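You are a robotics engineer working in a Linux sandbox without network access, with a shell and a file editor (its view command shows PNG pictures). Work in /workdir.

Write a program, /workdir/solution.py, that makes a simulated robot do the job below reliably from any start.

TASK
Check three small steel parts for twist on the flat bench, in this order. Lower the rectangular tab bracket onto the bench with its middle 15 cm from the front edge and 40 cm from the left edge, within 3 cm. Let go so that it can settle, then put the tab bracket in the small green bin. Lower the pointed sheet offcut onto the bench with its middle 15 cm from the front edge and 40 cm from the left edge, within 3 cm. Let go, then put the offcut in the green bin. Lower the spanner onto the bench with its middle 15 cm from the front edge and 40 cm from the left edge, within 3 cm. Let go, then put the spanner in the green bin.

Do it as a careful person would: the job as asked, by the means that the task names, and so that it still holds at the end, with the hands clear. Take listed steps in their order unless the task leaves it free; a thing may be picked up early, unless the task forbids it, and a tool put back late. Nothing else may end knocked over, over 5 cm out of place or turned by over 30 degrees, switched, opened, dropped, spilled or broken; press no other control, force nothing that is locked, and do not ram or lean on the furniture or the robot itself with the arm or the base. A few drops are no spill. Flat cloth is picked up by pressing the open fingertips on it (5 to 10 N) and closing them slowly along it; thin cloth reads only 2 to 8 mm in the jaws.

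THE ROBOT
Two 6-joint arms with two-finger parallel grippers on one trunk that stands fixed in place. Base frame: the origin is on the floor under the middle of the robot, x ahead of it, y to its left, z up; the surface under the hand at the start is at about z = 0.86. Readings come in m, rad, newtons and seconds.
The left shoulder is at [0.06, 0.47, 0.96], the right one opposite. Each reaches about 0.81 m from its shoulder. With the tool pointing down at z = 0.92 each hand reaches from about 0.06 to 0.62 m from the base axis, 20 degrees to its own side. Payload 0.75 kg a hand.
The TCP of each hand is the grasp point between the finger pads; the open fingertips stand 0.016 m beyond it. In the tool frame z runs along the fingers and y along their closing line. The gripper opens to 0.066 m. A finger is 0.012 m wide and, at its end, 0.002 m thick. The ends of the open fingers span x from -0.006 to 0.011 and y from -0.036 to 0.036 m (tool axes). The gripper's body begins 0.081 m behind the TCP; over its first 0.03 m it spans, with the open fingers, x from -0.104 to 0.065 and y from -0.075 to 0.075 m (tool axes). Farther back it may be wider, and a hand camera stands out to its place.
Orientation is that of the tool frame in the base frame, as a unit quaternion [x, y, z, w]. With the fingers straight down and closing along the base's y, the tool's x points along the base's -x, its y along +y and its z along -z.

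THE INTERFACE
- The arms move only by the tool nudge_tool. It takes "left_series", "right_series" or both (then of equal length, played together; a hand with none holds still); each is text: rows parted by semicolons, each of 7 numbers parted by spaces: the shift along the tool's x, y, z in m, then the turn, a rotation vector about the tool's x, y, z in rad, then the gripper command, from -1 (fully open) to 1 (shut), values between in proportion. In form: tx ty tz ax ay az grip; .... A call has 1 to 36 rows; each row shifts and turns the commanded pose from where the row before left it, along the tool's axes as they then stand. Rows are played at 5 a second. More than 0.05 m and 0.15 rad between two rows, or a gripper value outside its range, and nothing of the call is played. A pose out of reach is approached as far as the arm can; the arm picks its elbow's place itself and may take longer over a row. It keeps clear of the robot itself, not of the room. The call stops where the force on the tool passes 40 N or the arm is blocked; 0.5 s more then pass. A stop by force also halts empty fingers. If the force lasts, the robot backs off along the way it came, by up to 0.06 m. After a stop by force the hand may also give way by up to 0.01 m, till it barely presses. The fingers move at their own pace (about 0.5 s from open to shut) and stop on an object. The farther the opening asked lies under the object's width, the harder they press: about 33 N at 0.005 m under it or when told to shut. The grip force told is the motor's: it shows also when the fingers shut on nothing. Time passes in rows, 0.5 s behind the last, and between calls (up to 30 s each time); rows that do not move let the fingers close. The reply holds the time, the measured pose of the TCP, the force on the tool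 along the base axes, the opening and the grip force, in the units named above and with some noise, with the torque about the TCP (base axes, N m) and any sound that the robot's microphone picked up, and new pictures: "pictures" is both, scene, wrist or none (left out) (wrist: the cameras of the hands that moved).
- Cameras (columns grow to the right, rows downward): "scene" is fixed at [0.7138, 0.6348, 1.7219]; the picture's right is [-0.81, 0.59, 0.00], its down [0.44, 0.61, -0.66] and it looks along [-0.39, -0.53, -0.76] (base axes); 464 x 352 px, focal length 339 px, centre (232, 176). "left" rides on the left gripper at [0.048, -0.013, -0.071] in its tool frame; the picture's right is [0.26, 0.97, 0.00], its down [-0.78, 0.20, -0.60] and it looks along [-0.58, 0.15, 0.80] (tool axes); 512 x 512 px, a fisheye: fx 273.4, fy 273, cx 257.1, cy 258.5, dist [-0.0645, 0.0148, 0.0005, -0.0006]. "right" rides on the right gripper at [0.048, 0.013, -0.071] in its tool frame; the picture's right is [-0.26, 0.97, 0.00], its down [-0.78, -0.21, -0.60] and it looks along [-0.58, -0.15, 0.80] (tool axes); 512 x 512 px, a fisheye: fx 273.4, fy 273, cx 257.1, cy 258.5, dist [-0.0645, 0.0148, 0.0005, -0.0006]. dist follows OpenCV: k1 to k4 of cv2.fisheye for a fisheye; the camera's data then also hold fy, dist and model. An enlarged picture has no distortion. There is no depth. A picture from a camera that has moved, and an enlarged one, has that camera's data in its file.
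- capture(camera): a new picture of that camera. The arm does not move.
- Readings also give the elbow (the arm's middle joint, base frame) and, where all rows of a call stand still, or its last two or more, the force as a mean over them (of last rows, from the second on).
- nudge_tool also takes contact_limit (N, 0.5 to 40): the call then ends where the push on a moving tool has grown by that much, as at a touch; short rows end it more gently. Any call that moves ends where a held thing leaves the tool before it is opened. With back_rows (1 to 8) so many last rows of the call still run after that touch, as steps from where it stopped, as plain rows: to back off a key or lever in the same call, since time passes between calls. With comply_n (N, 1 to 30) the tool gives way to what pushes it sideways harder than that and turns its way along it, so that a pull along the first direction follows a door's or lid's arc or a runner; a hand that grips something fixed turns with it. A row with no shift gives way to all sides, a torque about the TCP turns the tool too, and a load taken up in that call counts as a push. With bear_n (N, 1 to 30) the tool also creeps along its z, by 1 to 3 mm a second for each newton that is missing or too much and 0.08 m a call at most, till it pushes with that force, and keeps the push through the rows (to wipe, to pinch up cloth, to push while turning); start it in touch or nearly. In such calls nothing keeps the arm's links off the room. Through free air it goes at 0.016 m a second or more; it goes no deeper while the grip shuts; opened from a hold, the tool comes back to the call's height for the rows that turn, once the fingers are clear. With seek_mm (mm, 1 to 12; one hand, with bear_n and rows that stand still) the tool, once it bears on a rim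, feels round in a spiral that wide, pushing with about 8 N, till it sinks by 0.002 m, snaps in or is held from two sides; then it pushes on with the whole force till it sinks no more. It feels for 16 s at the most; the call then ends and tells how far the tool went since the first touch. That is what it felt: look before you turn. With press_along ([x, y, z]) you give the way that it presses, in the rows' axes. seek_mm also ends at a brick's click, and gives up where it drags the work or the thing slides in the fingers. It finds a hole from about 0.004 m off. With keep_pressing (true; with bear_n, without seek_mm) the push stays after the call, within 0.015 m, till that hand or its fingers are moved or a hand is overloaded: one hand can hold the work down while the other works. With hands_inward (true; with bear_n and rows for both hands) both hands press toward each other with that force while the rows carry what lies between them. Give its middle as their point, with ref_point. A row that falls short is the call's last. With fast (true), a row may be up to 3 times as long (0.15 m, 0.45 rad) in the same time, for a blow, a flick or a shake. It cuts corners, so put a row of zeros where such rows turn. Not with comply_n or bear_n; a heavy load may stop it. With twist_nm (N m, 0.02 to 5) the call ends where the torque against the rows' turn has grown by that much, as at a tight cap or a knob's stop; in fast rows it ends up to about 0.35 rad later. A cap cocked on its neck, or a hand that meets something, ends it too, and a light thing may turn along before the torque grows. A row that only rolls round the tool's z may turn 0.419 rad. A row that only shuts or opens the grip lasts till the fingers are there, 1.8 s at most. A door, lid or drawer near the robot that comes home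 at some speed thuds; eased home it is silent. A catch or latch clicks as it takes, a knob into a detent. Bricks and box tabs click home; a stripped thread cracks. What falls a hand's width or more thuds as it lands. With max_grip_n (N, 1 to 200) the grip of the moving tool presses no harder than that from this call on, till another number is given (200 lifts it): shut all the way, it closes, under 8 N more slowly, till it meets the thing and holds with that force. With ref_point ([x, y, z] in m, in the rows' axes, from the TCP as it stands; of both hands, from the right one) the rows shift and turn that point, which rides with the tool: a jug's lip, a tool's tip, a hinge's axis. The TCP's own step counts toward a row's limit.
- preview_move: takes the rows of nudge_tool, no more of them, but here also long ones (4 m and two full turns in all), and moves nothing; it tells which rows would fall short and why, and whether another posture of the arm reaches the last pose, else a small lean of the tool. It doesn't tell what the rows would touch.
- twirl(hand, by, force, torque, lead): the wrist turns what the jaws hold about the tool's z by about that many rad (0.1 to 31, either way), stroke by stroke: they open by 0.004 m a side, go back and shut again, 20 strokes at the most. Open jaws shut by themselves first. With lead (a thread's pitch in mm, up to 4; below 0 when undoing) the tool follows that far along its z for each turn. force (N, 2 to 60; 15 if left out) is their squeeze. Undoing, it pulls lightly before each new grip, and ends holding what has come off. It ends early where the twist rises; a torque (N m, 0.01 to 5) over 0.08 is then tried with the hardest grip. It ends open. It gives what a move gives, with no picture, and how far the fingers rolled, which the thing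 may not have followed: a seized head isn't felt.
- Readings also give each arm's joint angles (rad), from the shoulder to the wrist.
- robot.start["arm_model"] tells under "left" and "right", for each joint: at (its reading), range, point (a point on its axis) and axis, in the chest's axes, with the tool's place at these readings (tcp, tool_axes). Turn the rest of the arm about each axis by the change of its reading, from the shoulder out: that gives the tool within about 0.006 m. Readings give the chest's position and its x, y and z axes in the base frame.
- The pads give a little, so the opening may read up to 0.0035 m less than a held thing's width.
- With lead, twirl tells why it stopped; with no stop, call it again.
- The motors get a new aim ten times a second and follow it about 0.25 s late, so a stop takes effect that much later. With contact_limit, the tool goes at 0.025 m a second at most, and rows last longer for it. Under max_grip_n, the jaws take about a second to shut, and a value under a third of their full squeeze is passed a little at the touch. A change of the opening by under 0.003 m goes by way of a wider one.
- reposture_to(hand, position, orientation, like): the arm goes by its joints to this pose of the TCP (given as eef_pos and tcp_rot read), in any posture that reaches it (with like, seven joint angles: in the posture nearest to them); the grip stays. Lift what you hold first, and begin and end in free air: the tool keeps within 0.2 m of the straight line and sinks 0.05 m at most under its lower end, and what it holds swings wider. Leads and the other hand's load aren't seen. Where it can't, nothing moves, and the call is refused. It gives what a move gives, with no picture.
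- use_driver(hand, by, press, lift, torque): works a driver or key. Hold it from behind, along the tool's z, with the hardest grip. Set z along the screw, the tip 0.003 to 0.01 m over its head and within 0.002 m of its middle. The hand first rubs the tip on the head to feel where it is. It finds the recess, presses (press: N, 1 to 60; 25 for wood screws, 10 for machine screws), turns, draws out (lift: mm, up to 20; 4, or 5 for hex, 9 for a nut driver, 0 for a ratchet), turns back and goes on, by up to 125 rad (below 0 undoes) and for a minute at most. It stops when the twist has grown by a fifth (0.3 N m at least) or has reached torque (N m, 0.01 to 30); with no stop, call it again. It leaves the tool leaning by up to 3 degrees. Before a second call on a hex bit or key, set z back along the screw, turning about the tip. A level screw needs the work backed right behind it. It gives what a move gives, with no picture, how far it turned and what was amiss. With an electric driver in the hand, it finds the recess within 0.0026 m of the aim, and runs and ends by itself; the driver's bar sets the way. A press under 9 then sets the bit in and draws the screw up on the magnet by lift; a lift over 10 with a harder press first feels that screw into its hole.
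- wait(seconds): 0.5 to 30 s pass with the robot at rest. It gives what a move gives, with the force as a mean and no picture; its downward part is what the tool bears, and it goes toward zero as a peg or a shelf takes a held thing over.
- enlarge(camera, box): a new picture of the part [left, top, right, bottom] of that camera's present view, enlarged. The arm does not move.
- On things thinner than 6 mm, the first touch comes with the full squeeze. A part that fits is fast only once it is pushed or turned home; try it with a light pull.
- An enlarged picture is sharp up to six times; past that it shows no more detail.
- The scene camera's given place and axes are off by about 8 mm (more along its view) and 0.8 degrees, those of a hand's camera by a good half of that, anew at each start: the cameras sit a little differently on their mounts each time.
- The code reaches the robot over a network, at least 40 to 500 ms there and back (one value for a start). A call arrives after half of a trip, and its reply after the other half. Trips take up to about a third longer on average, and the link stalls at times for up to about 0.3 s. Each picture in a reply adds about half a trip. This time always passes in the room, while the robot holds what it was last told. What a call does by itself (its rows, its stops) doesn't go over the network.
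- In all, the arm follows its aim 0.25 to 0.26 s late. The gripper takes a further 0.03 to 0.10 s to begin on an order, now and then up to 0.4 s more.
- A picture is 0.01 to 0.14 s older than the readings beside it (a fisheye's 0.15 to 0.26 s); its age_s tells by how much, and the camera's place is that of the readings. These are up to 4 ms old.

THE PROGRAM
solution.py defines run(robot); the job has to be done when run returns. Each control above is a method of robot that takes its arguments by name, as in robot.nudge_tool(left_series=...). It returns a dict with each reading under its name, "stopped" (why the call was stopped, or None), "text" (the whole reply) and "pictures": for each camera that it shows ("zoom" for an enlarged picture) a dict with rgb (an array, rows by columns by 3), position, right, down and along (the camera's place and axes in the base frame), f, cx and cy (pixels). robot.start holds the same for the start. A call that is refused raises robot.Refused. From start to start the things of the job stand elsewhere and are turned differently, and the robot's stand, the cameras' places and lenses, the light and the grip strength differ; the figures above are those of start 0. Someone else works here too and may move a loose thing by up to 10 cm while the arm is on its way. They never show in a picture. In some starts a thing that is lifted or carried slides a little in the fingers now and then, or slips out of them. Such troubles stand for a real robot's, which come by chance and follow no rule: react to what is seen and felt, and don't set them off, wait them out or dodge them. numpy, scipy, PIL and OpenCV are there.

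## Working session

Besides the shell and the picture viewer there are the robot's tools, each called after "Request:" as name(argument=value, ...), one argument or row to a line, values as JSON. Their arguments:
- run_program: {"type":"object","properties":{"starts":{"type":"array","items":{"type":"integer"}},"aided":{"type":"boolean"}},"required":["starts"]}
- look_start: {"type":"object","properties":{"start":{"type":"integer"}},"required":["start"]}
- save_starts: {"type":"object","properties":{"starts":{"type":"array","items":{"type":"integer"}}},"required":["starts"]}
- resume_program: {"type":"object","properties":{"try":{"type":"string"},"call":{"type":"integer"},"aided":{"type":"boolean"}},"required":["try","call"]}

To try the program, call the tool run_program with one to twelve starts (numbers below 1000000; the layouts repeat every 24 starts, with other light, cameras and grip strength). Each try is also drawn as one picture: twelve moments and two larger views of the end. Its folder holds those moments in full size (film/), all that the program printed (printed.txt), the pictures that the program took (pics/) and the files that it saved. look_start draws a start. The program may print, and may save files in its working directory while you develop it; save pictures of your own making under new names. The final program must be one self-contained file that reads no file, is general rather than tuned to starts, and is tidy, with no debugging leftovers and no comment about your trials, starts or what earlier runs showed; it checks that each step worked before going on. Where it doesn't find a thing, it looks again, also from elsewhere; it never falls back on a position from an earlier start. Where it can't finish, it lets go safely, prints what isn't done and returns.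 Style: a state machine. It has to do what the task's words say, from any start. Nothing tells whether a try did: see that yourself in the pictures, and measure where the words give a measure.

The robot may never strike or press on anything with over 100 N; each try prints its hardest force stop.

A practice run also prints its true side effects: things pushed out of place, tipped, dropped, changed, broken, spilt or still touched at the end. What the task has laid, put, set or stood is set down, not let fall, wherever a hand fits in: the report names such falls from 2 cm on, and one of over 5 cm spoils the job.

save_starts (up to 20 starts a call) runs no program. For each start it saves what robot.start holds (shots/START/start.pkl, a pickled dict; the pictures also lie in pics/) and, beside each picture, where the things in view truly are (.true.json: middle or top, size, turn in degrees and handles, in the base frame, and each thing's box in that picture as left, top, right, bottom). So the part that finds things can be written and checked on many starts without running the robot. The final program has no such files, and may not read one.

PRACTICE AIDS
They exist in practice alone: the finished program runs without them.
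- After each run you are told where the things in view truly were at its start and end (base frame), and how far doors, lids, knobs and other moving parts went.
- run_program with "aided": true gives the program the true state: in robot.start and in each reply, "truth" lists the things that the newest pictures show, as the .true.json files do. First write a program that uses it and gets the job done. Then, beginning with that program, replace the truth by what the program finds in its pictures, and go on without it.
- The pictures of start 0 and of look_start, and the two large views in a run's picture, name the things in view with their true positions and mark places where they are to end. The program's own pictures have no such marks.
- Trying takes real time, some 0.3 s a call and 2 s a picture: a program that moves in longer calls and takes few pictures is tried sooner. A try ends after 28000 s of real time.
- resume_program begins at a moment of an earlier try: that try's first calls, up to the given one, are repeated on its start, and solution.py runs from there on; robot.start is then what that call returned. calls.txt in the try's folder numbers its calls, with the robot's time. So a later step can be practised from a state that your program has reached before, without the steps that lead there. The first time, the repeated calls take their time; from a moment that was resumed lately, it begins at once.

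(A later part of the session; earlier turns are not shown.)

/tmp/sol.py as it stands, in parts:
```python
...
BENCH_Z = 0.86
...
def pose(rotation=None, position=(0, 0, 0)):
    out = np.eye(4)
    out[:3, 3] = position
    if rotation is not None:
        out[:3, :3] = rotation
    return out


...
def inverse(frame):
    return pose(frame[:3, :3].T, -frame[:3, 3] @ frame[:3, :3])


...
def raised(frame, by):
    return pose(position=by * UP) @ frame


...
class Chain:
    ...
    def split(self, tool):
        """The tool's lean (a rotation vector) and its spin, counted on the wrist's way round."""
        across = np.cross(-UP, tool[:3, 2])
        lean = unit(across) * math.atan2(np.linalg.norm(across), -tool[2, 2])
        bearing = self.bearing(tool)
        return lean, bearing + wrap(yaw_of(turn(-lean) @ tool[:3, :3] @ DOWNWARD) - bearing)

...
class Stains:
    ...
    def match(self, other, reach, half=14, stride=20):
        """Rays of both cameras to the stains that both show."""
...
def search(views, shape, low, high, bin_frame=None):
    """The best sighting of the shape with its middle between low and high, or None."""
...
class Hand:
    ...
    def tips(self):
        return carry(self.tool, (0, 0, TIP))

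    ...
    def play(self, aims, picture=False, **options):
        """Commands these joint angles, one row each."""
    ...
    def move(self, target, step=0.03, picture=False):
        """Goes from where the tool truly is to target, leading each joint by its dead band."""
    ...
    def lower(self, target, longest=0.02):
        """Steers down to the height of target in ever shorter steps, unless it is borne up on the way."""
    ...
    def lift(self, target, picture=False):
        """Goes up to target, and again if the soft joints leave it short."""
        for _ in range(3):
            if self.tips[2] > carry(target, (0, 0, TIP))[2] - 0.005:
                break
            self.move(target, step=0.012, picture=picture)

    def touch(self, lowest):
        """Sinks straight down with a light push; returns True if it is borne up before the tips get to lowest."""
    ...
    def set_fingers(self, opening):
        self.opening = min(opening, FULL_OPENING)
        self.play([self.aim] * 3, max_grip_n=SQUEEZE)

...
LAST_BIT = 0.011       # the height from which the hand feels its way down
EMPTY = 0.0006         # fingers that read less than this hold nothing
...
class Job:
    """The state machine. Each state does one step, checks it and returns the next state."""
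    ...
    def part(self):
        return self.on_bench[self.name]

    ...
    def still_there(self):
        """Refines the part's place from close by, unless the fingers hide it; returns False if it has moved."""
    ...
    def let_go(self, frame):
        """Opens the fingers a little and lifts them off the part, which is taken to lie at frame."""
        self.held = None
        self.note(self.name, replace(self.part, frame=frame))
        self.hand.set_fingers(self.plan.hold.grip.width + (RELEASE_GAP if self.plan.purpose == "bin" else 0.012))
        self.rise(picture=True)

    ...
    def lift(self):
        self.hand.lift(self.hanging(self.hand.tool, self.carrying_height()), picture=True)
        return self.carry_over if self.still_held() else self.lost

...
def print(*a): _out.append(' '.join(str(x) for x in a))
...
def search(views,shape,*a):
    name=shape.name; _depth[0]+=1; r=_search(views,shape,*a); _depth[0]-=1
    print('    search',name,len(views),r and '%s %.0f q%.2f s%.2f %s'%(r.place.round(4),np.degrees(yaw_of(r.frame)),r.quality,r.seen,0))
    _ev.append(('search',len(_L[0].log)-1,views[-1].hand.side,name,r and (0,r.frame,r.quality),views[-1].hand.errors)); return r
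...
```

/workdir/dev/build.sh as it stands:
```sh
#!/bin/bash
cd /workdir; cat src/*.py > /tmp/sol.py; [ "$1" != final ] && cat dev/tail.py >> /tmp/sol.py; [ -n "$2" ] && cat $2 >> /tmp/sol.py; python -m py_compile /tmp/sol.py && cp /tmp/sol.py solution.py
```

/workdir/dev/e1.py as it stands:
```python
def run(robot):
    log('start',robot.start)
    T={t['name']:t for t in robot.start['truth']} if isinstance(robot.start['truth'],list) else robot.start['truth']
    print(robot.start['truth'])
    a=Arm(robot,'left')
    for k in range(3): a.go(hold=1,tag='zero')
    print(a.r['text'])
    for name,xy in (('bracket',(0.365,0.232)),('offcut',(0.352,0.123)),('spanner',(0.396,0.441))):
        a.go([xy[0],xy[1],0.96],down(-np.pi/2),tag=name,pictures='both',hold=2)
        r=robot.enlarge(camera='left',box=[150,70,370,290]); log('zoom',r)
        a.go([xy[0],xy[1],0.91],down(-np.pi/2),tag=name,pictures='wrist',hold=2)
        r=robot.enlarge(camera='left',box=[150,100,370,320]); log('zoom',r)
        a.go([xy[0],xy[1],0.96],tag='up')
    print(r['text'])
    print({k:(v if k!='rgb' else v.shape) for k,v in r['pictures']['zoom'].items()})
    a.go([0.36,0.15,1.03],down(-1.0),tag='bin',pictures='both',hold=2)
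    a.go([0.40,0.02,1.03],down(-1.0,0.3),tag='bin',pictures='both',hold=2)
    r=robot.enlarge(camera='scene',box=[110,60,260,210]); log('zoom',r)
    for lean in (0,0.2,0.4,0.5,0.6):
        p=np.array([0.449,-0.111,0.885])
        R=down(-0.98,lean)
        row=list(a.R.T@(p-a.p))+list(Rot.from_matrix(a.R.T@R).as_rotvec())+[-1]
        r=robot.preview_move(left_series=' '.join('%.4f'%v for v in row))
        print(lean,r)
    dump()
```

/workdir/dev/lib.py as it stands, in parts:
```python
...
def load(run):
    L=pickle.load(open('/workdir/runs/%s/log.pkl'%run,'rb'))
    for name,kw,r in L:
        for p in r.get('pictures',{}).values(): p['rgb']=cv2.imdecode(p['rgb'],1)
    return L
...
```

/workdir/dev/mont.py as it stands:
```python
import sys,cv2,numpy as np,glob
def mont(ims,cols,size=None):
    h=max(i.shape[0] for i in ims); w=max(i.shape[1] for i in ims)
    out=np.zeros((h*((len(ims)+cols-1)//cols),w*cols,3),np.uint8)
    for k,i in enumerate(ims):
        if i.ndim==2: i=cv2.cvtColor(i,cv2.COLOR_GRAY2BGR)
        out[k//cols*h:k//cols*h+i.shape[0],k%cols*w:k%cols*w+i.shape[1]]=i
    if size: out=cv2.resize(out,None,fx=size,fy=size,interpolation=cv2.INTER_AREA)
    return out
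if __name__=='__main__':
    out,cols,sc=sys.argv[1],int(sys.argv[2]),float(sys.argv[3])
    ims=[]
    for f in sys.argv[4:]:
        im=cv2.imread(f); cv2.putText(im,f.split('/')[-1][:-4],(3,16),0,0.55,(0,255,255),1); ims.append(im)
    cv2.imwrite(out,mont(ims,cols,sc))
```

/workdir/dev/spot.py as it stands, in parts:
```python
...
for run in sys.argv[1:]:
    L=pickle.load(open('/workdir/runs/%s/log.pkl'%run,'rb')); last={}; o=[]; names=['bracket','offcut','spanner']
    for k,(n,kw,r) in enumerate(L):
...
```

View /workdir/runs/017_start9/film.png

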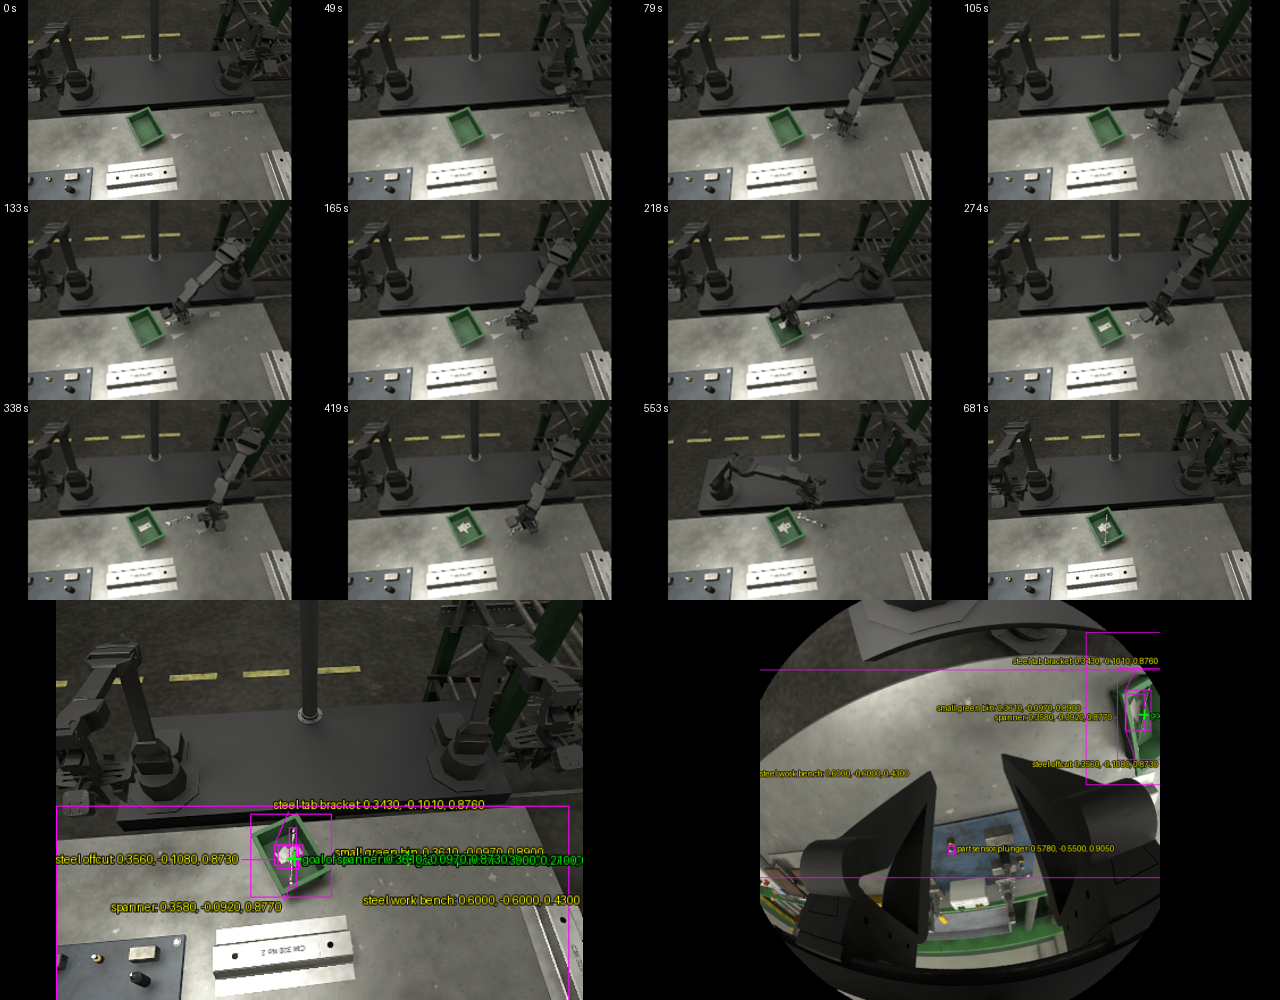

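```bash
cd /workdir && ls runs/017_start9 runs/017_start9/film | head -40; grep -l "left the tool" runs/*/trace.txt runs/*/calls.txt 2>/dev/null; grep -B8 -A6 "left the tool" runs/015_start30/trace.txt | cut -c1-180; sed -n '268,276p;286,293p' runs/017_start9/calls.txt | cut -c1-260; cat dev/ev.py; cat dev/inject.py
```

```text
runs/017_start9:
calls.txt
ev.pkl
film
film.png
log.pkl
pics
printed.txt
solution.py
trace.txt

runs/017_start9/film:
00_0s.png
01_49s.png
02_79s.png
03_105s.png
04_133s.png
05_165s.png
06_218s.png
07_274s.png
08_338s.png
09_419s.png
10_553s.png
11_681s.png
runs/009_start5/trace.txt
runs/015_start30/trace.txt
runs/017_start9/trace.txt
    fit spanner q0.63 s1.00 [ 0.   0.  -0.2 -0.6  0.9 -0. ]
    lower None 3 calls [ 0.4 -0.  -0.4 -1.4  0.3 -0.3] F [3.5, -0.9, 6.6]
    fit spanner q0.76 s1.00 [0.  0.  0.1 0.5 0.2 0. ]
    touch True 4 calls [-0.1 -0.2  0.2  0.3 -0.1 -7.7] tip 1.8 F [2.1, -0.5, 7.8]
    fit spanner q0.70 s1.00 [ 0.   0.  -0.1  0.2 -0.8 -0. ]
[130] lift spanner l
    in hand q0.83 s1.00 0.0126 30.3 [ 0.   1.4 -0.7 -1.4  1.6  0.4] h 41
[132] carry_over spanner l
a move was cut short: stopped in row 7 (left hand): the held thing left the tool; the commanded pose is now the measured one
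[133] recover spanner l
    in hand q0.29 s0.67 0.0 23.1 [ 0.   1.4 -0.7 -1.4  1.6  0.4] h 44
[133] lost spanner l
the spanner slipped out of the fingers
[135] find spanner l
[135] look_around spanner l
268 534.7 s nudge_tool
269 536.3 s nudge_tool
270 537.5 s nudge_tool
271 539.1 s nudge_tool
272 541.6 s nudge_tool
273 543.6 s nudge_tool
274 544.9 s nudge_tool
275 546.2 s nudge_tool
276 547.9 s nudge_tool
286 572.1 s nudge_tool
287 573.7 s nudge_tool
288 576.3 s nudge_tool
289 577.8 s nudge_tool
290 582.7 s nudge_tool
291 584.7 s nudge_tool
292 587.9 s nudge_tool
293 592.7 s nudge_tool
from lib import *
# ev.py RUN call call ... : crops with the fit overlay
run=sys.argv[1]; L=load(run); E=pickle.load(open('/workdir/runs/%s/ev.pkl'%run,'rb'))
class R: start=L[0][2]
ims=[]; full='-f' in sys.argv; raw='-r' in sys.argv
for k in [int(a) for a in sys.argv[2:] if a[0]!='-']:
    es=[e for e in E if e[1]==k]; r=L[k][2]; side=es[0][2] if es else list(r['pictures'])[0]
    h=S.Hand(R,side); h.errors=(es or [e for e in E if e[2]==side][-1:])[0][5]; v=S.View(h,r); es=[e for e in es if e[4]]
    if full or not es:
        im=bgr(v)
        for e in es:
            if not raw: overlay(v,S.SHAPES[e[3]],e[4][1],im,r=.7)
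        im=cv2.resize(im,(400,400),interpolation=cv2.INTER_AREA)
    else: e=es[0]; im=crop(v,S.SHAPES[e[3]],e[4][1],400,not raw)
    cv2.putText(im,str(k),(3,16),0,.6,(0,255,255),1); ims.append(im)
save(ims,min(4,len(ims)))

_co=Job.carry_over
def _inj(job):
    if not hasattr(job,'rng'): job.rng=np.random.default_rng(int(job.robot.start['pictures']['left']['rgb'].sum())%100000); job.dropped=[]; job.victim=job.rng.permutation(PARTS)
    key=(job.name,job.plan.purpose)
    if key not in job.dropped and key in ((job.victim[0],'bin'),(job.victim[1],'bin'),(job.victim[2],'check')):
        job.dropped.append(key); h=job.hand; W=h.between(h.tool,job.hanging(job.over_goal(0),job.carrying_height()),.01)
        f=job.rng.uniform(.35,1) if key[1]=='bin' else job.rng.uniform(0,1); h.move(W[min(int(f*len(W)),len(W)-1)],step=.02)
        print('    INJECT',key,'%.2f'%f,carry(inverse(job.bin.frame),(h.tool@job.held)[:3,3]).round(3))
        h.set_fingers(job.plan.hold.grip.width+.006); h.set_fingers(0); raise Stopped('inj')
    return _co(job)
Job.carry_over=_inj
```

```bash
cd /workdir/dev && python - <<'E'
from lib import *
import pickle
for run,calls in (('017_start9',(270,271,272,273,287,288,289,290,291)),):
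    L=pickle.load(open('../runs/%s/log.pkl'%run,'rb'))
    for c in calls:
        n,kw,r=L[c]; t=[x for x in r.get('truth') or [] if 'spanner' in x['name'] and 'goal' not in x['name']]
        print(c,n,len(kw.get('right_series','').split(';')),r['time'],r['right_eef_pos'],r['right_gripper_width'],r['right_grip_force'],r['stopped'],t and (t[0].get('centre'),t[0].get('yaw')), [l for l in r['text'].split('\n') if 'sound' in l or 'heard' in l])
E
```

```text
270 nudge_tool 3 537.5 [0.3144, 0.05, 0.8756] 0.036 0.1 None ([0.313, 0.057, 0.864], -118.0) []
271 nudge_tool 3 539.1 [0.3129, 0.0506, 0.8759] 0.0128 29.9 None ([0.312, 0.058, 0.864], -118.0) []
272 nudge_tool 10 541.6 [0.3135, 0.049, 0.9481] 0.0 23.2 stopped in row 10 (right hand): the held thing left the tool; the commanded pose is now the measured one ([0.316, 0.053, 0.864], -121.0) []
273 nudge_tool 3 543.6 [0.3133, 0.0487, 0.9483] 0.0208 0.1 None ([0.316, 0.053, 0.864], -121.0) []
287 nudge_tool 3 573.7 [0.3167, 0.0469, 0.8759] 0.0128 30.4 None ([0.315, 0.053, 0.864], -121.0) []
288 nudge_tool 10 576.3 [0.3165, 0.0448, 0.9431] 0.0128 30.0 None ([0.315, 0.052, 0.931], -121.0) []
289 nudge_tool 4 577.8 [0.3159, 0.0467, 0.965] 0.0128 30.1 None ([0.315, 0.054, 0.954], -121.0) []
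290 nudge_tool 20 582.7 [0.3611, -0.0987, 0.9664] 0.0 23.1 stopped in row 20 (right hand): the held thing left the tool; the commanded pose is now the measured one ([0.358, -0.092, 0.877], 174.0) []
291 nudge_tool 3 584.7 [0.3609, -0.0988, 0.9665] 0.0208 0.1 None ([0.358, -0.092, 0.877], 174.0) []
```

```bash
cd /workdir/dev && python - <<'E'
from lib import *
import pickle
for run in ('009_start5','015_start30','017_start9'):
    L=pickle.load(open('../runs/%s/log.pkl'%run,'rb'))
    for c,(n,kw,r) in enumerate(L):
        if r.get('stopped') and 'left the tool' in r['stopped']:
            rows=(kw.get('right_series') or kw.get('left_series')).split(';')
            print(run,c,len(rows),r['stopped'][:40],'dt %.1f'%(r['time']-L[c-1][2]['time']),{k:v for k,v in kw.items() if 'series' not in k}); print('   ',r['text'][:300].replace('\n',' | '))
            for x in rows[-5:]: print('      ',x)
            print([k for k in r.keys()])
E
cat ../runs/017_start9/printed.txt | head
```

```text
009_start5 206 6 stopped in row 6 (left hand): the held t dt 2.3 {'pictures': 'none'}
    time: 445.0 | left_eef_pos: [0.3464, 0.4934, 0.9569] | left_tcp_rot: [-0.075, 0.997, 0.014, -0.017] | left_contact_force: [3.3, 0.0, 2.8] | left_torque: [-0.12, 0.45, 0.02] | left_gripper_width: 0.0 | left_grip_force: 17.0 | left_joint angles: [-0.063, -0.147, 0.0, 2.089, -0.028, 1.234, 0.094] | left_elbow: [0.0749
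        0.000325 0.000440 -0.013330 -0.000654 -0.000046 -0.001075 1.000000
        0.000324 0.000437 -0.013332 -0.000596 -0.000041 -0.001098 1.000000
        0.000324 0.000434 -0.013334 -0.000539 -0.000035 -0.001116 1.000000
        0.000323 0.000430 -0.013336 -0.000481 -0.000030 -0.001130 1.000000
        0.000323 0.000425 -0.013339 -0.000423 -0.000025 -0.001140 1.000000
['stopped', 'text', 'time', 'left_eef_pos', 'left_tcp_rot', 'left_contact_force', 'left_torque', 'left_gripper_width', 'left_grip_force', 'left_joint angles', 'left_elbow', 'right_eef_pos', 'right_tcp_rot', 'right_contact_force', 'right_torque', 'right_gripper_width', 'right_grip_force', 'right_joint angles', 'right_elbow', "left joints allow a turn about the tool's z of", 'chest position', 'chest axes', 'stops so far', 'stopped in row 6 (left hand)', 'truth', 'pictures']
009_start5 222 6 stopped in row 6 (left hand): the held t dt 2.3 {'pictures': 'none'}
    time: 483.1 | left_eef_pos: [0.3448, 0.4909, 0.9576] | left_tcp_rot: [0.033, 0.999, 0.01, -0.025] | left_contact_force: [3.1, 0.2, 3.5] | left_torque: [-0.16, 0.46, -0.01] | left_gripper_width: 0.0 | left_grip_force: 17.1 | left_joint angles: [-0.056, -0.145, 0.0, 2.086, -0.026, 1.25, -0.113] | left_elbow: [0.0758,
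        0.000499 0.000322 -0.013369 -0.000623 0.000072 -0.001042 1.000000
        0.000498 0.000320 -0.013371 -0.000568 0.000066 -0.001063 1.000000
        0.000496 0.000317 -0.013373 -0.000512 0.000061 -0.001081 1.000000
        0.000495 0.000313 -0.013375 -0.000457 0.000056 -0.001095 1.000000
        0.000494 0.000309 -0.013378 -0.000401 0.000050 -0.001105 1.000000
['stopped', 'text', 'time', 'left_eef_pos', 'left_tcp_rot', 'left_contact_force', 'left_torque', 'left_gripper_width', 'left_grip_force', 'left_joint angles', 'left_elbow', 'right_eef_pos', 'right_tcp_rot', 'right_contact_force', 'right_torque', 'right_gripper_width', 'right_grip_force', 'right_joint angles', 'right_elbow', "left joints allow a turn about the tool's z of", 'chest position', 'chest axes', 'stops so far', 'stopped in row 6 (left hand)', 'truth', 'pictures']
009_start5 258 11 stopped in row 11 (left hand): the held  dt 3.0 {'pictures': 'wrist'}
    time: 590.1 | left_eef_pos: [0.3949, 0.3292, 1.0537] | left_tcp_rot: [0.007, 0.999, 0.025, -0.02] | left_contact_force: [2.4, -0.5, 2.2] | left_mean force: [-13.29, 5.92, -8.05] | left_torque: [-0.06, 0.1, -0.03] | left_gripper_width: 0.0 | left_grip_force: 15.5 | left_joint angles: [0.414, 0.051, 0.0, 1.532, -0.03
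        0.002742 -0.010376 -0.004880 -0.000357 -0.001398 0.096576 1.000000
        0.001727 -0.010606 -0.004886 -0.000428 -0.001351 0.096566 1.000000
        0.000693 -0.010737 -0.004891 -0.000494 -0.001299 0.096555 1.000000
        0.000000 0.000000 0.000000 0.000000 0.000000 0.000000 1.000000
        0.000000 0.000000 0.000000 0.000000 0.000000 0.000000 1.000000
['stopped', 'text', 'time', 'left_eef_pos', 'left_tcp_rot', 'left_contact_force', 'left_mean force', 'left_torque', 'left_gripper_width', 'left_grip_force', 'left_joint angles', 'left_elbow', 'right_eef_pos', 'right_tcp_rot', 'right_contact_force', 'right_mean force', 'right_torque', 'right_gripper_width', 'right_grip_force', 'right_joint angles', 'right_elbow', "left joints allow a turn about the tool's z of", 'chest position', 'chest axes', 'stops so far', 'stopped in row 11 (left hand)', 'truth', 'pictures']
009_start5 275 6 stopped in row 6 (left hand): the held t dt 2.1 {'pictures': 'none'}
    time: 631.2 | left_eef_pos: [0.3677, 0.2849, 0.9566] | left_tcp_rot: [0.794, 0.607, 0.005, -0.026] | left_contact_force: [2.6, -3.2, 6.0] | left_torque: [0.21, 0.39, 0.04] | left_gripper_width: 0.0 | left_grip_force: 16.6 | left_joint angles: [0.557, 0.082, 0.0, 1.82, -0.028, 1.283, -1.272] | left_elbow: [0.1309, 0
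        0.000526 -0.000430 -0.013366 -0.000134 0.000480 -0.000982 1.000000
        0.000525 -0.000429 -0.013368 -0.000122 0.000442 -0.001007 1.000000
        0.000523 -0.000428 -0.013371 -0.000110 0.000402 -0.001029 1.000000
        0.000520 -0.000427 -0.013373 -0.000097 0.000361 -0.001049 1.000000
        0.000517 -0.000427 -0.013376 -0.000084 0.000318 -0.001067 1.000000
['stopped', 'text', 'time', 'left_eef_pos', 'left_tcp_rot', 'left_contact_force', 'left_torque', 'left_gripper_width', 'left_grip_force', 'left_joint angles', 'left_elbow', 'right_eef_pos', 'right_tcp_rot', 'right_contact_force', 'right_torque', 'right_gripper_width', 'right_grip_force', 'right_joint angles', 'right_elbow', "left joints allow a turn about the tool's z of", 'chest position', 'chest axes', 'stops so far', 'stopped in row 6 (left hand)', 'truth', 'pictures']
009_start5 296 20 stopped in row 20 (left hand): the held  dt 6.2 {'pictures': 'wrist'}
    time: 694.7 | left_eef_pos: [0.3717, 0.5026, 1.0551] | left_tcp_rot: [0.019, 0.999, 0.008, -0.031] | left_contact_force: [2.8, 0.6, 1.8] | left_mean force: [-12.63, -1.39, -8.1] | left_torque: [-0.13, 0.15, 0.03] | left_gripper_width: 0.0 | left_grip_force: 16.3 | left_joint angles: [-0.091, -0.112, 0.0, 1.717, -0.
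        0.003727 0.011801 -0.003574 0.001563 0.000614 -0.097856 1.000000
        -0.000296 0.012637 0.005004 0.007544 0.028048 -0.097134 1.000000
        0.001348 0.012386 -0.003609 0.002568 0.000629 -0.097809 1.000000
        0.000000 0.000000 0.000000 0.000000 0.000000 0.000000 1.000000
        0.000000 0.000000 0.000000 0.000000 0.000000 0.000000 1.000000
['stopped', 'text', 'time', 'left_eef_pos', 'left_tcp_rot', 'left_contact_force', 'left_mean force', 'left_torque', 'left_gripper_width', 'left_grip_force', 'left_joint angles', 'left_elbow', 'right_eef_pos', 'right_tcp_rot', 'right_contact_force', 'right_mean force', 'right_torque', 'right_gripper_width', 'right_grip_force', 'right_joint angles', 'right_elbow', "left joints allow a turn about the tool's z of", 'chest position', 'chest axes', 'heard', 'stops so far', 'stopped in row 20 (left hand)', 'truth', 'pictures']
015_start30 133 7 stopped in row 7 (left hand): the held t dt 2.6 {'pictures': 'wrist'}
    time: 257.9 | left_eef_pos: [0.3903, 0.2539, 0.9176] | left_tcp_rot: [0.73, 0.683, 0.014, -0.005] | left_contact_force: [1.2, -0.5, 0.7] | left_mean force: [-11.72, 8.44, -2.78] | left_torque: [0.08, -0.04, -0.03] | left_gripper_width: 0.0 | left_grip_force: 23.1 | left_joint angles: [0.595, 0.215, 0.0, 1.78, -0.03
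        -0.017033 -0.005988 -0.000492 -0.000118 -0.003249 0.011612 1.000000
        -0.017099 -0.005800 -0.000447 -0.000084 -0.003219 0.011598 1.000000
        -0.017163 -0.005612 -0.000401 -0.000053 -0.003181 0.011583 1.000000
        0.000000 0.000000 0.000000 0.000000 0.000000 0.000000 1.000000
        0.000000 0.000000 0.000000 0.000000 0.000000 0.000000 1.000000
['stopped', 'text', 'time', 'left_eef_pos', 'left_tcp_rot', 'left_contact_force', 'left_mean force', 'left_torque', 'left_gripper_width', 'left_grip_force', 'left_joint angles', 'left_elbow', 'right_eef_pos', 'right_tcp_rot', 'right_contact_force', 'right_mean force', 'right_torque', 'right_gripper_width', 'right_grip_force', 'right_joint angles', 'right_elbow', "left joints allow a turn about the tool's z of", 'chest position', 'chest axes', 'stopped in row 7 (left hand)', 'truth', 'pictures']
017_start9 272 10 stopped in row 10 (right hand): the held dt 2.5 {'pictures': 'wrist'}
    time: 541.6 | left_eef_pos: [0.302, 0.4608, 1.1473] | left_tcp_rot: [-0.005, 0.999, 0.033, 0.042] | left_contact_force: [1.0, 0.1, 3.5] | left_mean force: [1.84, -0.27, 0.87] | left_torque: [0.05, 0.36, 0.0] | left_gripper_width: 0.0256 | left_grip_force: 0.1 | left_joint angles: [0.099, -0.396, 0.0, 1.676, -0.077,
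        -0.001228 0.000030 -0.010920 -0.001347 -0.015888 0.000031 1.000000
        -0.001388 0.000044 -0.010891 -0.001425 -0.016837 0.000031 1.000000
        -0.001557 0.000059 -0.010858 -0.001502 -0.017776 0.000031 1.000000
        0.000000 0.000000 0.000000 0.000000 0.000000 0.000000 1.000000
        0.000000 0.000000 0.000000 0.000000 0.000000 0.000000 1.000000
['stopped', 'text', 'time', 'left_eef_pos', 'left_tcp_rot', 'left_contact_force', 'left_mean force', 'left_torque', 'left_gripper_width', 'left_grip_force', 'left_joint angles', 'left_elbow', 'right_eef_pos', 'right_tcp_rot', 'right_contact_force', 'right_mean force', 'right_torque', 'right_gripper_width', 'right_grip_force', 'right_joint angles', 'right_elbow', "right joints allow a turn about the tool's z of", 'chest position', 'chest axes', 'stopped in row 10 (right hand)', 'truth', 'pictures']
017_start9 290 20 stopped in row 20 (right hand): the held dt 4.9 {'pictures': 'wrist'}
    time: 582.7 | left_eef_pos: [0.3018, 0.4609, 1.1468] | left_tcp_rot: [-0.005, 0.999, 0.033, 0.042] | left_contact_force: [0.8, -0.1, 0.5] | left_mean force: [0.62, -0.27, -0.61] | left_torque: [0.01, -0.08, 0.0] | left_gripper_width: 0.0256 | left_grip_force: 0.1 | left_joint angles: [0.099, -0.396, 0.0, 1.677, -0.
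        -0.002289 -0.008222 0.000656 0.010706 -0.001890 0.063896 1.000000
        -0.002808 -0.008052 0.000744 0.010570 -0.002580 0.063905 1.000000
        -0.003315 -0.007848 0.000831 0.010389 -0.003260 0.063914 1.000000
        0.000000 0.000000 0.000000 0.000000 0.000000 0.000000 1.000000
        0.000000 0.000000 0.000000 0.000000 0.000000 0.000000 1.000000
['stopped', 'text', 'time', 'left_eef_pos', 'left_tcp_rot', 'left_contact_force', 'left_mean force', 'left_torque', 'left_gripper_width', 'left_grip_force', 'left_joint angles', 'left_elbow', 'right_eef_pos', 'right_tcp_rot', 'right_contact_force', 'right_mean force', 'right_torque', 'right_gripper_width', 'right_grip_force', 'right_joint angles', 'right_elbow', "right joints allow a turn about the tool's z of", 'chest position', 'chest axes', 'stopped in row 20 (right hand)', 'truth', 'pictures']
ER LAID; a move was cut short: stopped in row 10 (right hand): the he; the spanner slipped out of the fingers; a move was cut short: stopped in row 20 (right hand): the he; the spanner slipped out of the fingers; the spanner could not be taken where it is due; not done: the spanner is not in the bin {'grasp': 10, 'lost': 2, 'recover': 2, 'find': 4, 'look_around': 5}
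```

```bash
cd /workdir/dev && python - <<'E'
# in-hand measurements over all recent runs: look for slides (sudden change of the offsets while held)
import glob,re,numpy as np
for f in sorted(glob.glob('../runs/01[4-7]_*/trace.txt')):
    prev=None; out=[]; n=0
    for l in open(f):
        m=re.match(r'\[(\d+)\] (\w+) (\w+) (\w)',l)
        if m:
            st=m.groups()
            if st[1]=='grasp': prev=None; n+=1
        if l.startswith('    in hand'):
            v=np.array(re.search(r'\[(.*)\]',l).group(1).split(),float)
            if prev is not None and (abs(v-prev)[3:].max()>2.0 or abs(v-prev)[1]>5) and st[1]!='set_down': out.append('%s %s %s %s'%(st[0],st[1],st[2],(v-prev).round(1)))
            prev=v
    if out: print(f.split('/')[2],n,out)
E
```

```text
015_start19 6 ['175 carry_over spanner [ 0.  -0.2  0.2  1.5  2.1  0.4]']
015_start23 8 ['188 carry_over spanner [ 0.   1.  -0.4 -2.  -0.1  1.2]']
015_start34 6 ['135 carry_over spanner [ 0.   2.6  0.  -2.9 -0.5  0.6]']
015_start4 7 ['142 carry_over spanner [ 0.   1.1 -0.1 -2.5  0.3  0.4]']
016_start29 8 ['250 lift spanner [ 0.   0.9 -0.3 -2.6 -0.1  0.5]', '250 carry_over spanner [ 0.   0.9 -0.1 -2.9  0.2  0. ]']
016_start35 8 ['76 carry_over bracket [ 0.  -0.1 -0.5  0.5 -2.5  0.2]', '78 carry_over bracket [ 0.  -1.7  0.5  0.1  2.7 -0.6]', '157 carry_over offcut [-0.1  2.4  0.   2.1  1.5 -1.2]']
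017_start1 8 ['100 carry_over bracket [ 0.2  2.7 -0.1 -2.3 -0.6  0.8]']
017_start23 10 ['47 carry_over spanner [-0.   3.9  0.3 -2.8 -0.8 -0.3]', '194 carry_over offcut [ 0.   2.2 -0.   2.2  1.3  0.5]', '225 carry_over spanner [ 0.  -0.6 -0.2  3.4  0.1  0. ]']
017_start4 9 ['104 carry_over bracket [-0.   5.5 -0.2  1.9  0.  -0.1]', '165 carry_over offcut [-0.1  1.8  0.  -2.2  0.8  0.7]', '223 carry_over spanner [ 0.   0.2  0.4 -2.4  1.   0.7]']
```

```bash
cd /workdir/dev && python - <<'E'
import glob,re,numpy as np
rows=[]
for f in sorted(glob.glob('../runs/01[4-7]_*/trace.txt')):
    L=open(f).read().split('\n'); st=None; tip=None
    for i,l in enumerate(L):
        m=re.match(r'\[(\d+)\] (\w+) (\w+) (\w)',l)
        if m: st=m.groups()
        if l.startswith('    plan'): lean=re.search(r'lean (\d+)',l).group(1)
        if l.startswith('    touch') and st[1]=='grasp' and st[2]=='spanner':
            tip=float(re.search(r'tip (\S+)',l).group(1)); nxt=' '.join(L[i:i+8]); w=re.search(r'in hand q\S+ s\S+ (\S+) (\S+)',nxt)
            rows.append((st[3],int(lean),tip,w and w.group(1),w and w.group(2),'SLIP' if 'left the tool' in nxt else '',f.split('/')[2]))
for s in 'lr':
    print(s,' '.join('%d:%.1f%s'%(r[1],r[2],'!'*bool(r[5])) for r in sorted(rows,key=lambda r:r[2]) if r[0]==s))
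print(sorted((r[3],r[4]) for r in rows if r[3])[::4])
E
python - <<'E'
import pickle
L=pickle.load(open('/workdir/runs/015_start30/log.pkl','rb'))
for c in (129,130,131,132,133,134,135):
    n,kw,r=L[c]; t=[x for x in r.get('truth') or [] if 'spanner' in x['name'] and 'goal' not in x['name']]
    print(c,r['time'],r['left_eef_pos'],r['left_gripper_width'],t and (t[0].get('centre'),t[0].get('yaw')))
E
```

```text
l 0:-3.8 0:-3.2 0:-2.7 0:-2.1 7:-2.1 0:-2.0 0:-1.9 18:-1.8 0:-1.8 0:-1.7 0:-1.6 0:-1.6 0:-1.6 0:-1.5 0:-1.5 13:-1.4 13:-1.3 0:-1.3 0:-1.2 0:-1.2 0:-1.1 0:-1.1 0:-1.1 0:-0.9 0:-0.8 0:-0.7 7:-0.6 0:-0.6 0:-0.6 0:-0.4 7:-0.4 7:-0.3 0:-0.3 0:-0.3 0:-0.2 0:-0.2 18:-0.2 0:-0.2 0:-0.2 0:-0.1 0:-0.1 0:-0.1 0:-0.1 0:-0.0 0:0.0 0:0.0 0:-0.0 0:0.0 0:0.1 0:0.1 13:0.1 0:0.2 7:0.2 0:0.3 0:0.3 0:0.3 0:0.5 18:0.6 13:0.6 26:0.8 7:0.9 0:0.9 0:1.1 13:1.3 0:1.4 18:1.5 0:1.6 0:1.8! 0:1.9 13:2.0 13:2.1 0:2.2 0:2.3 0:2.3 0:2.4 0:2.5 18:2.5 0:2.6 7:2.8 0:2.8 7:3.0 13:3.0 0:3.2 13:3.8 18:3.8 13:4.2 18:4.7 18:6.1 18:11.8
r 13:-1.0 7:-0.3 0:1.5 7:2.4 7:3.2 7:3.2! 7:3.3! 0:3.5 7:5.8 7:6.0
[('0.0', '23.2'), ('0.0124', '30.2'), ('0.0125', '29.8'), ('0.0125', '30.2'), ('0.0125', '30.7'), ('0.0125', '31.1'), ('0.0125', '33.6'), ('0.0126', '29.9'), ('0.0126', '30.1'), ('0.0126', '30.5'), ('0.0126', '33.1'), ('0.0127', '22.9'), ('0.0127', '31.0'), ('0.0127', '33.6'), ('0.0128', '21.4'), ('0.0128', '29.3'), ('0.013', '23.2'), ('0.0133', '30.3')]
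129 250.1 [0.4227, 0.3373, 0.8759] 0.0358 ([0.422, 0.343, 0.864], -87.0)
130 252.0 [0.4217, 0.3371, 0.8758] 0.0126 ([0.421, 0.343, 0.864], -87.0)
131 253.9 [0.4212, 0.3372, 0.9077] 0.0126 ([0.42, 0.343, 0.895], -87.0)
132 255.3 [0.4219, 0.3369, 0.9155] 0.0126 ([0.421, 0.342, 0.903], -87.0)
133 257.9 [0.3903, 0.2539, 0.9176] 0.0 ([0.408, 0.296, 0.864], -88.0)
134 259.6 [0.3902, 0.254, 0.9175] 0.026 ([0.408, 0.296, 0.864], -88.0)
135 261.5 [0.3893, 0.2553, 0.9589] 0.026 ([0.408, 0.296, 0.864], -88.0)
```

```bash
cd /workdir/dev && python ev.py 017_start9 270 286 289 290
```

```text
(no output)
```

View /workdir/view/a.png

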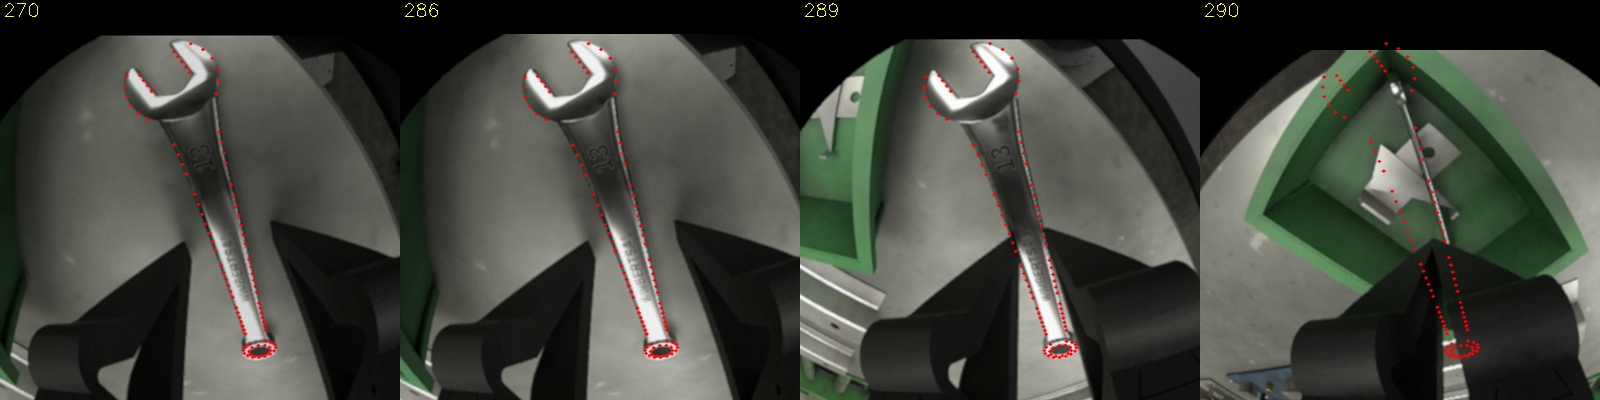

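```bash
cd /workdir && cat > dev/replay.py <<'E'
# replay.py RUN side "python list of steps": ints = recorded calls, dicts = own calls
import sys,pickle
run,side,steps=sys.argv[1],sys.argv[2],eval(sys.argv[3],{'Z':lambda n,g,dz=0:'; '.join(['0 0 %f 0 0 0 %f'%(dz,g)]*n)})
L=pickle.load(open('/workdir/runs/%s/log.pkl'%run,'rb'))
calls=[(s,L[s][1]) if isinstance(s,int) else ('own',{(side+'_series' if k=='s' else k):v for k,v in s.items()}) for s in steps]
open('/workdir/solution.py','w').write('''CALLS=%r
def run(robot):
    for n,kw in CALLS:
        r=robot.nudge_tool(**kw); t=[x for x in r.get('truth') or [] if 'spanner' in x['name'] and 'goal' not in x['name']]
        print(n,r['time'],r['S_eef_pos'],r['S_contact_force'],r['S_gripper_width'],r['S_grip_force'],(r['stopped'] or '')[:50],t and t[0].get('centre'))
'''.replace("S_",side+'_')%(calls,))
E
python dev/replay.py 017_start9 right "[271,272]"; python -c "
import pickle
L=pickle.load(open('runs/017_start9/log.pkl','rb'))
for c in range(265,272): print(c,{k:(v if 'series' not in k else v[-70:]) for k,v in L[c][1].items()},L[c][2]['right_eef_pos'])"
```

```text
265 {'right_series': '0.003735 -0.000987 0.019868 0.004226 0.024836 0.002485 -0.090909', 'pictures': 'none'} [0.3143, 0.0498, 0.8793]
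266 {'right_series': '90909; 0.000000 0.000000 0.000000 0.000000 0.000000 0.000000 -0.090909', 'pictures': 'wrist'} [0.3138, 0.0497, 0.8783]
267 {'right_series': '90909; 0.000000 0.000000 0.000000 0.000000 0.000000 0.000000 -0.090909', 'pictures': 'none', 'bear_n': 3.0, 'press_along': [0.11413564242613368, 0.0030794452810493232, 0.9934604029073]} [0.3144, 0.0502, 0.8756]
268 {'right_series': '90909; 0.000000 0.000000 0.000000 0.000000 0.000000 0.000000 -0.090909', 'pictures': 'none', 'bear_n': 3.0, 'press_along': [0.11968299550051614, 0.0020600215899048624, 0.9928100205472709]} [0.3144, 0.05, 0.8756]
269 {'right_series': '90909; 0.000000 0.000000 0.000000 0.000000 0.000000 0.000000 -0.090909', 'pictures': 'none', 'bear_n': 3.0, 'press_along': [0.11967841739383431, 0.001999282226214051, 0.9928106965986453]} [0.3144, 0.0501, 0.8756]
270 {'right_series': '90909; 0.000000 0.000000 0.000000 0.000000 0.000000 0.000000 -0.090909', 'pictures': 'wrist'} [0.3144, 0.05, 0.8756]
271 {'right_series': '000000; 0.000000 0.000000 0.000000 0.000000 0.000000 0.000000 1.000000', 'pictures': 'none', 'max_grip_n': 60.0} [0.3129, 0.0506, 0.8759]
```

Request:
resume_program(
  try="017_start9",
  call=270,
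  aided=true,
)

```text
start 9: the program ran to its end; ended at 542 s after 2 calls; force stops 0; side effects: none; picture: runs/018_start9/film.png
truly, at the start (base frame, m): steel tab bracket middle [0.295, 0.3, 0.871], turned -90.0 degrees; steel work bench middle [0.6, -0.6, 0.43], turned -90.0 degrees; small green bin middle [0.361, -0.097, 0.89], turned 23.0 degrees; steel offcut middle [0.41, 0.071, 0.866], turned -90.0 degrees; spanner middle [0.295, 0.468, 0.864], turned -90.0 degrees
truly, at the end (base frame, m): steel tab bracket middle [0.343, -0.101, 0.876], turned -67.0 degrees; steel work bench middle [0.6, -0.6, 0.43], turned -90.0 degrees; small green bin middle [0.361, -0.097, 0.89], turned 23.0 degrees; steel offcut middle [0.355, -0.106, 0.873], turned -158.0 degrees; spanner middle [0.31, 0.055, 0.864], turned -111.0 degrees; steel cross member middle [0.6, -0.126, 0.879], turned -88.0 degrees
truly, parts that move: red jig clamp arm turns from -3 (shut) to 91 (open) degrees: 88 at the start, 88 to 88 on the way, 88 at the end
271 539.0 [0.3128, 0.0507, 0.8761] [-8.0, -14.7, 3.4] 0.0128 30.5  [0.312, 0.058, 0.864]
272 541.5 [0.3136, 0.0487, 0.9477] [-10.8, -24.5, -5.3] 0.0 23.4 stopped in row 10 (right hand): the held thing lef [0.31, 0.055, 0.864]
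```

```bash
cd /workdir && python dev/replay.py 017_start9 right "[dict(s=Z(8,-.09),bear_n=8,press_along=[.12,0,.993]),dict(s=Z(8,-.09),bear_n=8,press_along=[.12,0,.993]),271,272,dict(s=Z(20,1))]"
```

```text
(no output)
```

Request:
resume_program(
  try="017_start9",
  call=270,
  aided=true,
)

```text
start 9: the program ran to its end; ended at 551 s after 5 calls; force stops 0; side effects: spanner is still touched; picture: runs/019_start9/film.png
truly, at the start (base frame, m): steel tab bracket middle [0.295, 0.3, 0.871], turned -90.0 degrees; steel work bench middle [0.6, -0.6, 0.43], turned -90.0 degrees; small green bin middle [0.361, -0.097, 0.89], turned 23.0 degrees; steel offcut middle [0.41, 0.071, 0.866], turned -90.0 degrees; spanner middle [0.295, 0.468, 0.864], turned -90.0 degrees
truly, at the end (base frame, m): steel tab bracket middle [0.343, -0.101, 0.876], turned -67.0 degrees; steel work bench middle [0.6, -0.6, 0.43], turned -90.0 degrees; small green bin middle [0.361, -0.097, 0.89], turned 23.0 degrees; steel offcut middle [0.355, -0.106, 0.873], turned -158.0 degrees; spanner middle [0.313, 0.057, 0.934], turned -118.0 degrees; steel cross member middle [0.6, -0.126, 0.879], turned -88.0 degrees
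own 539.8 [0.3146, 0.0503, 0.8759] [0.4, -0.3, 9.7] 0.036 0.0  [0.313, 0.057, 0.864]
own 542.1 [0.3147, 0.0503, 0.8759] [1.4, 1.6, 12.9] 0.036 0.1  [0.313, 0.057, 0.864]
271 543.5 [0.3137, 0.0507, 0.8758] [-1.6, -1.3, 10.3] 0.0128 30.7  [0.312, 0.058, 0.864]
272 546.1 [0.3136, 0.0491, 0.9436] [12.0, 25.8, -0.3] 0.0128 30.5  [0.313, 0.057, 0.932]
own 550.8 [0.3134, 0.0493, 0.9451] [9.8, 19.9, -1.1] 0.0128 29.6  [0.313, 0.057, 0.934]
```

```bash
cd /workdir && python dev/replay.py 017_start9 right "[dict(s=Z(8,-.09)),dict(s=Z(8,-.09)),271,272,dict(s=Z(20,1))]"
```

```text
(no output)
```

Request:
resume_program(
  try="017_start9",
  call=270,
  aided=true,
)

```text
start 9: the program ran to its end; ended at 551 s after 5 calls; force stops 0; side effects: spanner is still touched; picture: runs/020_start9/film.png
truly, at the start (base frame, m): steel tab bracket middle [0.295, 0.3, 0.871], turned -90.0 degrees; steel work bench middle [0.6, -0.6, 0.43], turned -90.0 degrees; small green bin middle [0.361, -0.097, 0.89], turned 23.0 degrees; steel offcut middle [0.41, 0.071, 0.866], turned -90.0 degrees; spanner middle [0.295, 0.468, 0.864], turned -90.0 degrees
truly, at the end (base frame, m): steel tab bracket middle [0.343, -0.101, 0.876], turned -67.0 degrees; steel work bench middle [0.6, -0.6, 0.43], turned -90.0 degrees; small green bin middle [0.361, -0.097, 0.89], turned 23.0 degrees; steel offcut middle [0.355, -0.106, 0.873], turned -158.0 degrees; spanner middle [0.313, 0.057, 0.936], turned -118.0 degrees; steel cross member middle [0.6, -0.126, 0.879], turned -88.0 degrees
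own 539.9 [0.3146, 0.0502, 0.8759] [-2.8, -5.1, 5.7] 0.036 0.1  [0.313, 0.057, 0.864]
own 542.1 [0.3146, 0.0502, 0.8759] [-2.2, -3.4, 5.7] 0.036 0.2  [0.313, 0.057, 0.864]
271 543.5 [0.3132, 0.0505, 0.876] [-11.9, -24.1, 1.1] 0.0128 29.8  [0.312, 0.058, 0.864]
272 546.1 [0.3133, 0.0488, 0.9442] [0.1, -0.4, -10.1] 0.0128 30.4  [0.312, 0.057, 0.933]
own 550.8 [0.3135, 0.0495, 0.9477] [1.1, 4.1, -7.3] 0.0128 29.6  [0.313, 0.057, 0.936]
```

```bash
cd /workdir && cat > dev/margin.py <<'E'

_start=Job.start
def _st(job):
    r=_start(job); job.waiting=['spanner']; job.dzs=[0,1,2,2.5,3,3.5,4,4.5,5,6]; job.res=[]; return r
Job.start=_st
def _grasp(job):
    hand,hold=job.hand,job.plan.hold; job.picks=0
    hand.move(raised(job.part.frame@hold.tool,0.035),step=0.015,picture=True); job.still_there()
    hand.lower(raised(job.part.frame@hold.tool,LAST_BIT)); hand.touch(BENCH_Z-0.01); z0=hand.tips[2]; dz=job.dzs.pop(0)/1e3
    t=raised(hand.tool,dz)
    for _ in range(5):
        if hand.tips[2]>z0+dz-0.0004: break
        hand.move(t)
    z1=hand.tips[2]; hand.set_fingers(0); z2=hand.tips[2]; w=[hand.width]; job.held=inverse(hold.tool)
    try:
        hand.lift(raised(hand.tool,0.018)); w.append(hand.width); up=hand.tool
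        for s in (.03,-.03,0): hand.move(pose(position=(0,s,0))@up)
        hand.play([hand.aim]*30); w.append(hand.width)
    except Stopped: w.append(-1)
    job.res.append('%.1f/%.1f/%.1f:%s'%(1e3*(z0-BENCH_Z),1e3*(z1-z0),1e3*(z2-z0),','.join('%.1f'%(1e3*x) for x in w)))
    if hand.width>EMPTY: hand.touch(BENCH_Z-0.01)
    job.let_go(job.part.frame)
    if not job.dzs: _bi.print(' '.join(job.res)); return None
    return job.find
Job.grasp=_grasp
E
dev/build.sh dev dev/margin.py
```

```text
(no output)
```

Request:
run_program(
  starts=[9,5],
  aided=true,
)

```text
start 9: the program ran to its end; ended at 516 s after 264 calls; force stops 0; side effects: none; picture: runs/021_start9/film.png
truly, at the start (base frame, m): steel tab bracket middle [0.295, 0.3, 0.871], turned -90.0 degrees; steel work bench middle [0.6, -0.6, 0.43], turned -90.0 degrees; small green bin middle [0.361, -0.097, 0.89], turned 23.0 degrees; steel offcut middle [0.41, 0.071, 0.866], turned -90.0 degrees; spanner middle [0.295, 0.468, 0.864], turned -90.0 degrees
truly, at the end (base frame, m): steel tab bracket middle [0.295, 0.3, 0.871], turned -90.0 degrees; steel work bench middle [0.6, -0.6, 0.43], turned -90.0 degrees; small green bin middle [0.361, -0.097, 0.89], turned 23.0 degrees; steel offcut middle [0.41, 0.071, 0.866], turned -90.0 degrees; spanner middle [0.326, 0.481, 0.864], turned -88.0 degrees
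-0.0/0.0/-0.0:12.8,12.8,12.4 0.2/2.0/2.1:12.8,12.8,12.4 -0.0/3.1/3.3:12.4,12.4,-1000.0 -0.0/3.1/3.5:12.8,12.8,12.8 -0.1/2.8/3.3:12.8,12.8,12.8 0.0/3.3/3.9:12.8,12.8,12.8 0.2/4.6/4.9:12.4,0.0,-1000.0 0.1/4.3/4.5:12.4,12.4,12.4 -0.0/5.3/4.8:12.4,12.4,12.4 0.1/5.8/6.3:0.0,0.0,0.0
not done: the bracket was not laid on the check spot; not done: the bracket is not in the bin; not done: the offcut was not laid on the check spot; not done: the offcut is not in the bin; not done: the spanner was not laid on the check spot; not done: the spanner is not in the bin {'find': 9, 'look_around': 9}

start 5: the program ran to its end; ended at 489 s after 250 calls; force stops 0; side effects: none; picture: runs/021_start5/film.png
truly, at the start (base frame, m): steel tab bracket middle [0.324, 0.366, 0.871], turned -90.0 degrees; steel work bench middle [0.65, -0.55, 0.43], turned -90.0 degrees; small green bin middle [0.395, -0.003, 0.89], turned 87.0 degrees; steel offcut middle [0.414, 0.175, 0.866], turned -90.0 degrees; spanner middle [0.335, 0.516, 0.864], turned -90.0 degrees
truly, at the end (base frame, m): steel tab bracket middle [0.324, 0.366, 0.871], turned -90.0 degrees; steel work bench middle [0.65, -0.55, 0.43], turned -90.0 degrees; small green bin middle [0.395, -0.003, 0.89], turned 87.0 degrees; steel offcut middle [0.414, 0.175, 0.866], turned -90.0 degrees; spanner middle [0.33, 0.504, 0.864], turned -87.0 degrees
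2.2/0.0/0.0:13.0,13.0,13.0 2.3/1.5/1.6:13.0,13.0,12.6 2.4/2.1/2.8:12.6,12.6,12.6 2.2/3.2/4.1:13.0,13.0,13.0 2.3/4.0/4.5:12.6,12.6,12.6 2.2/4.9/6.1:0.0,0.0,0.0 2.3/3.7/4.6:13.0,13.0,13.0 2.3/5.0/6.2:0.0,0.0,0.0 2.3/5.3/6.2:0.0,0.0,0.0 2.4/6.4/6.8:0.0,0.0,0.0
ut of the fingers; not done: the bracket was not laid on the check spot; not done: the bracket is not in the bin; not done: the offcut was not laid on the check spot; not done: the offcut is not in the bin; not done: the spanner was not laid on the check spot; not done: the spanner is not in the bin {'lost': 1, 'recover': 1, 'find': 9, 'look_around': 9}
```

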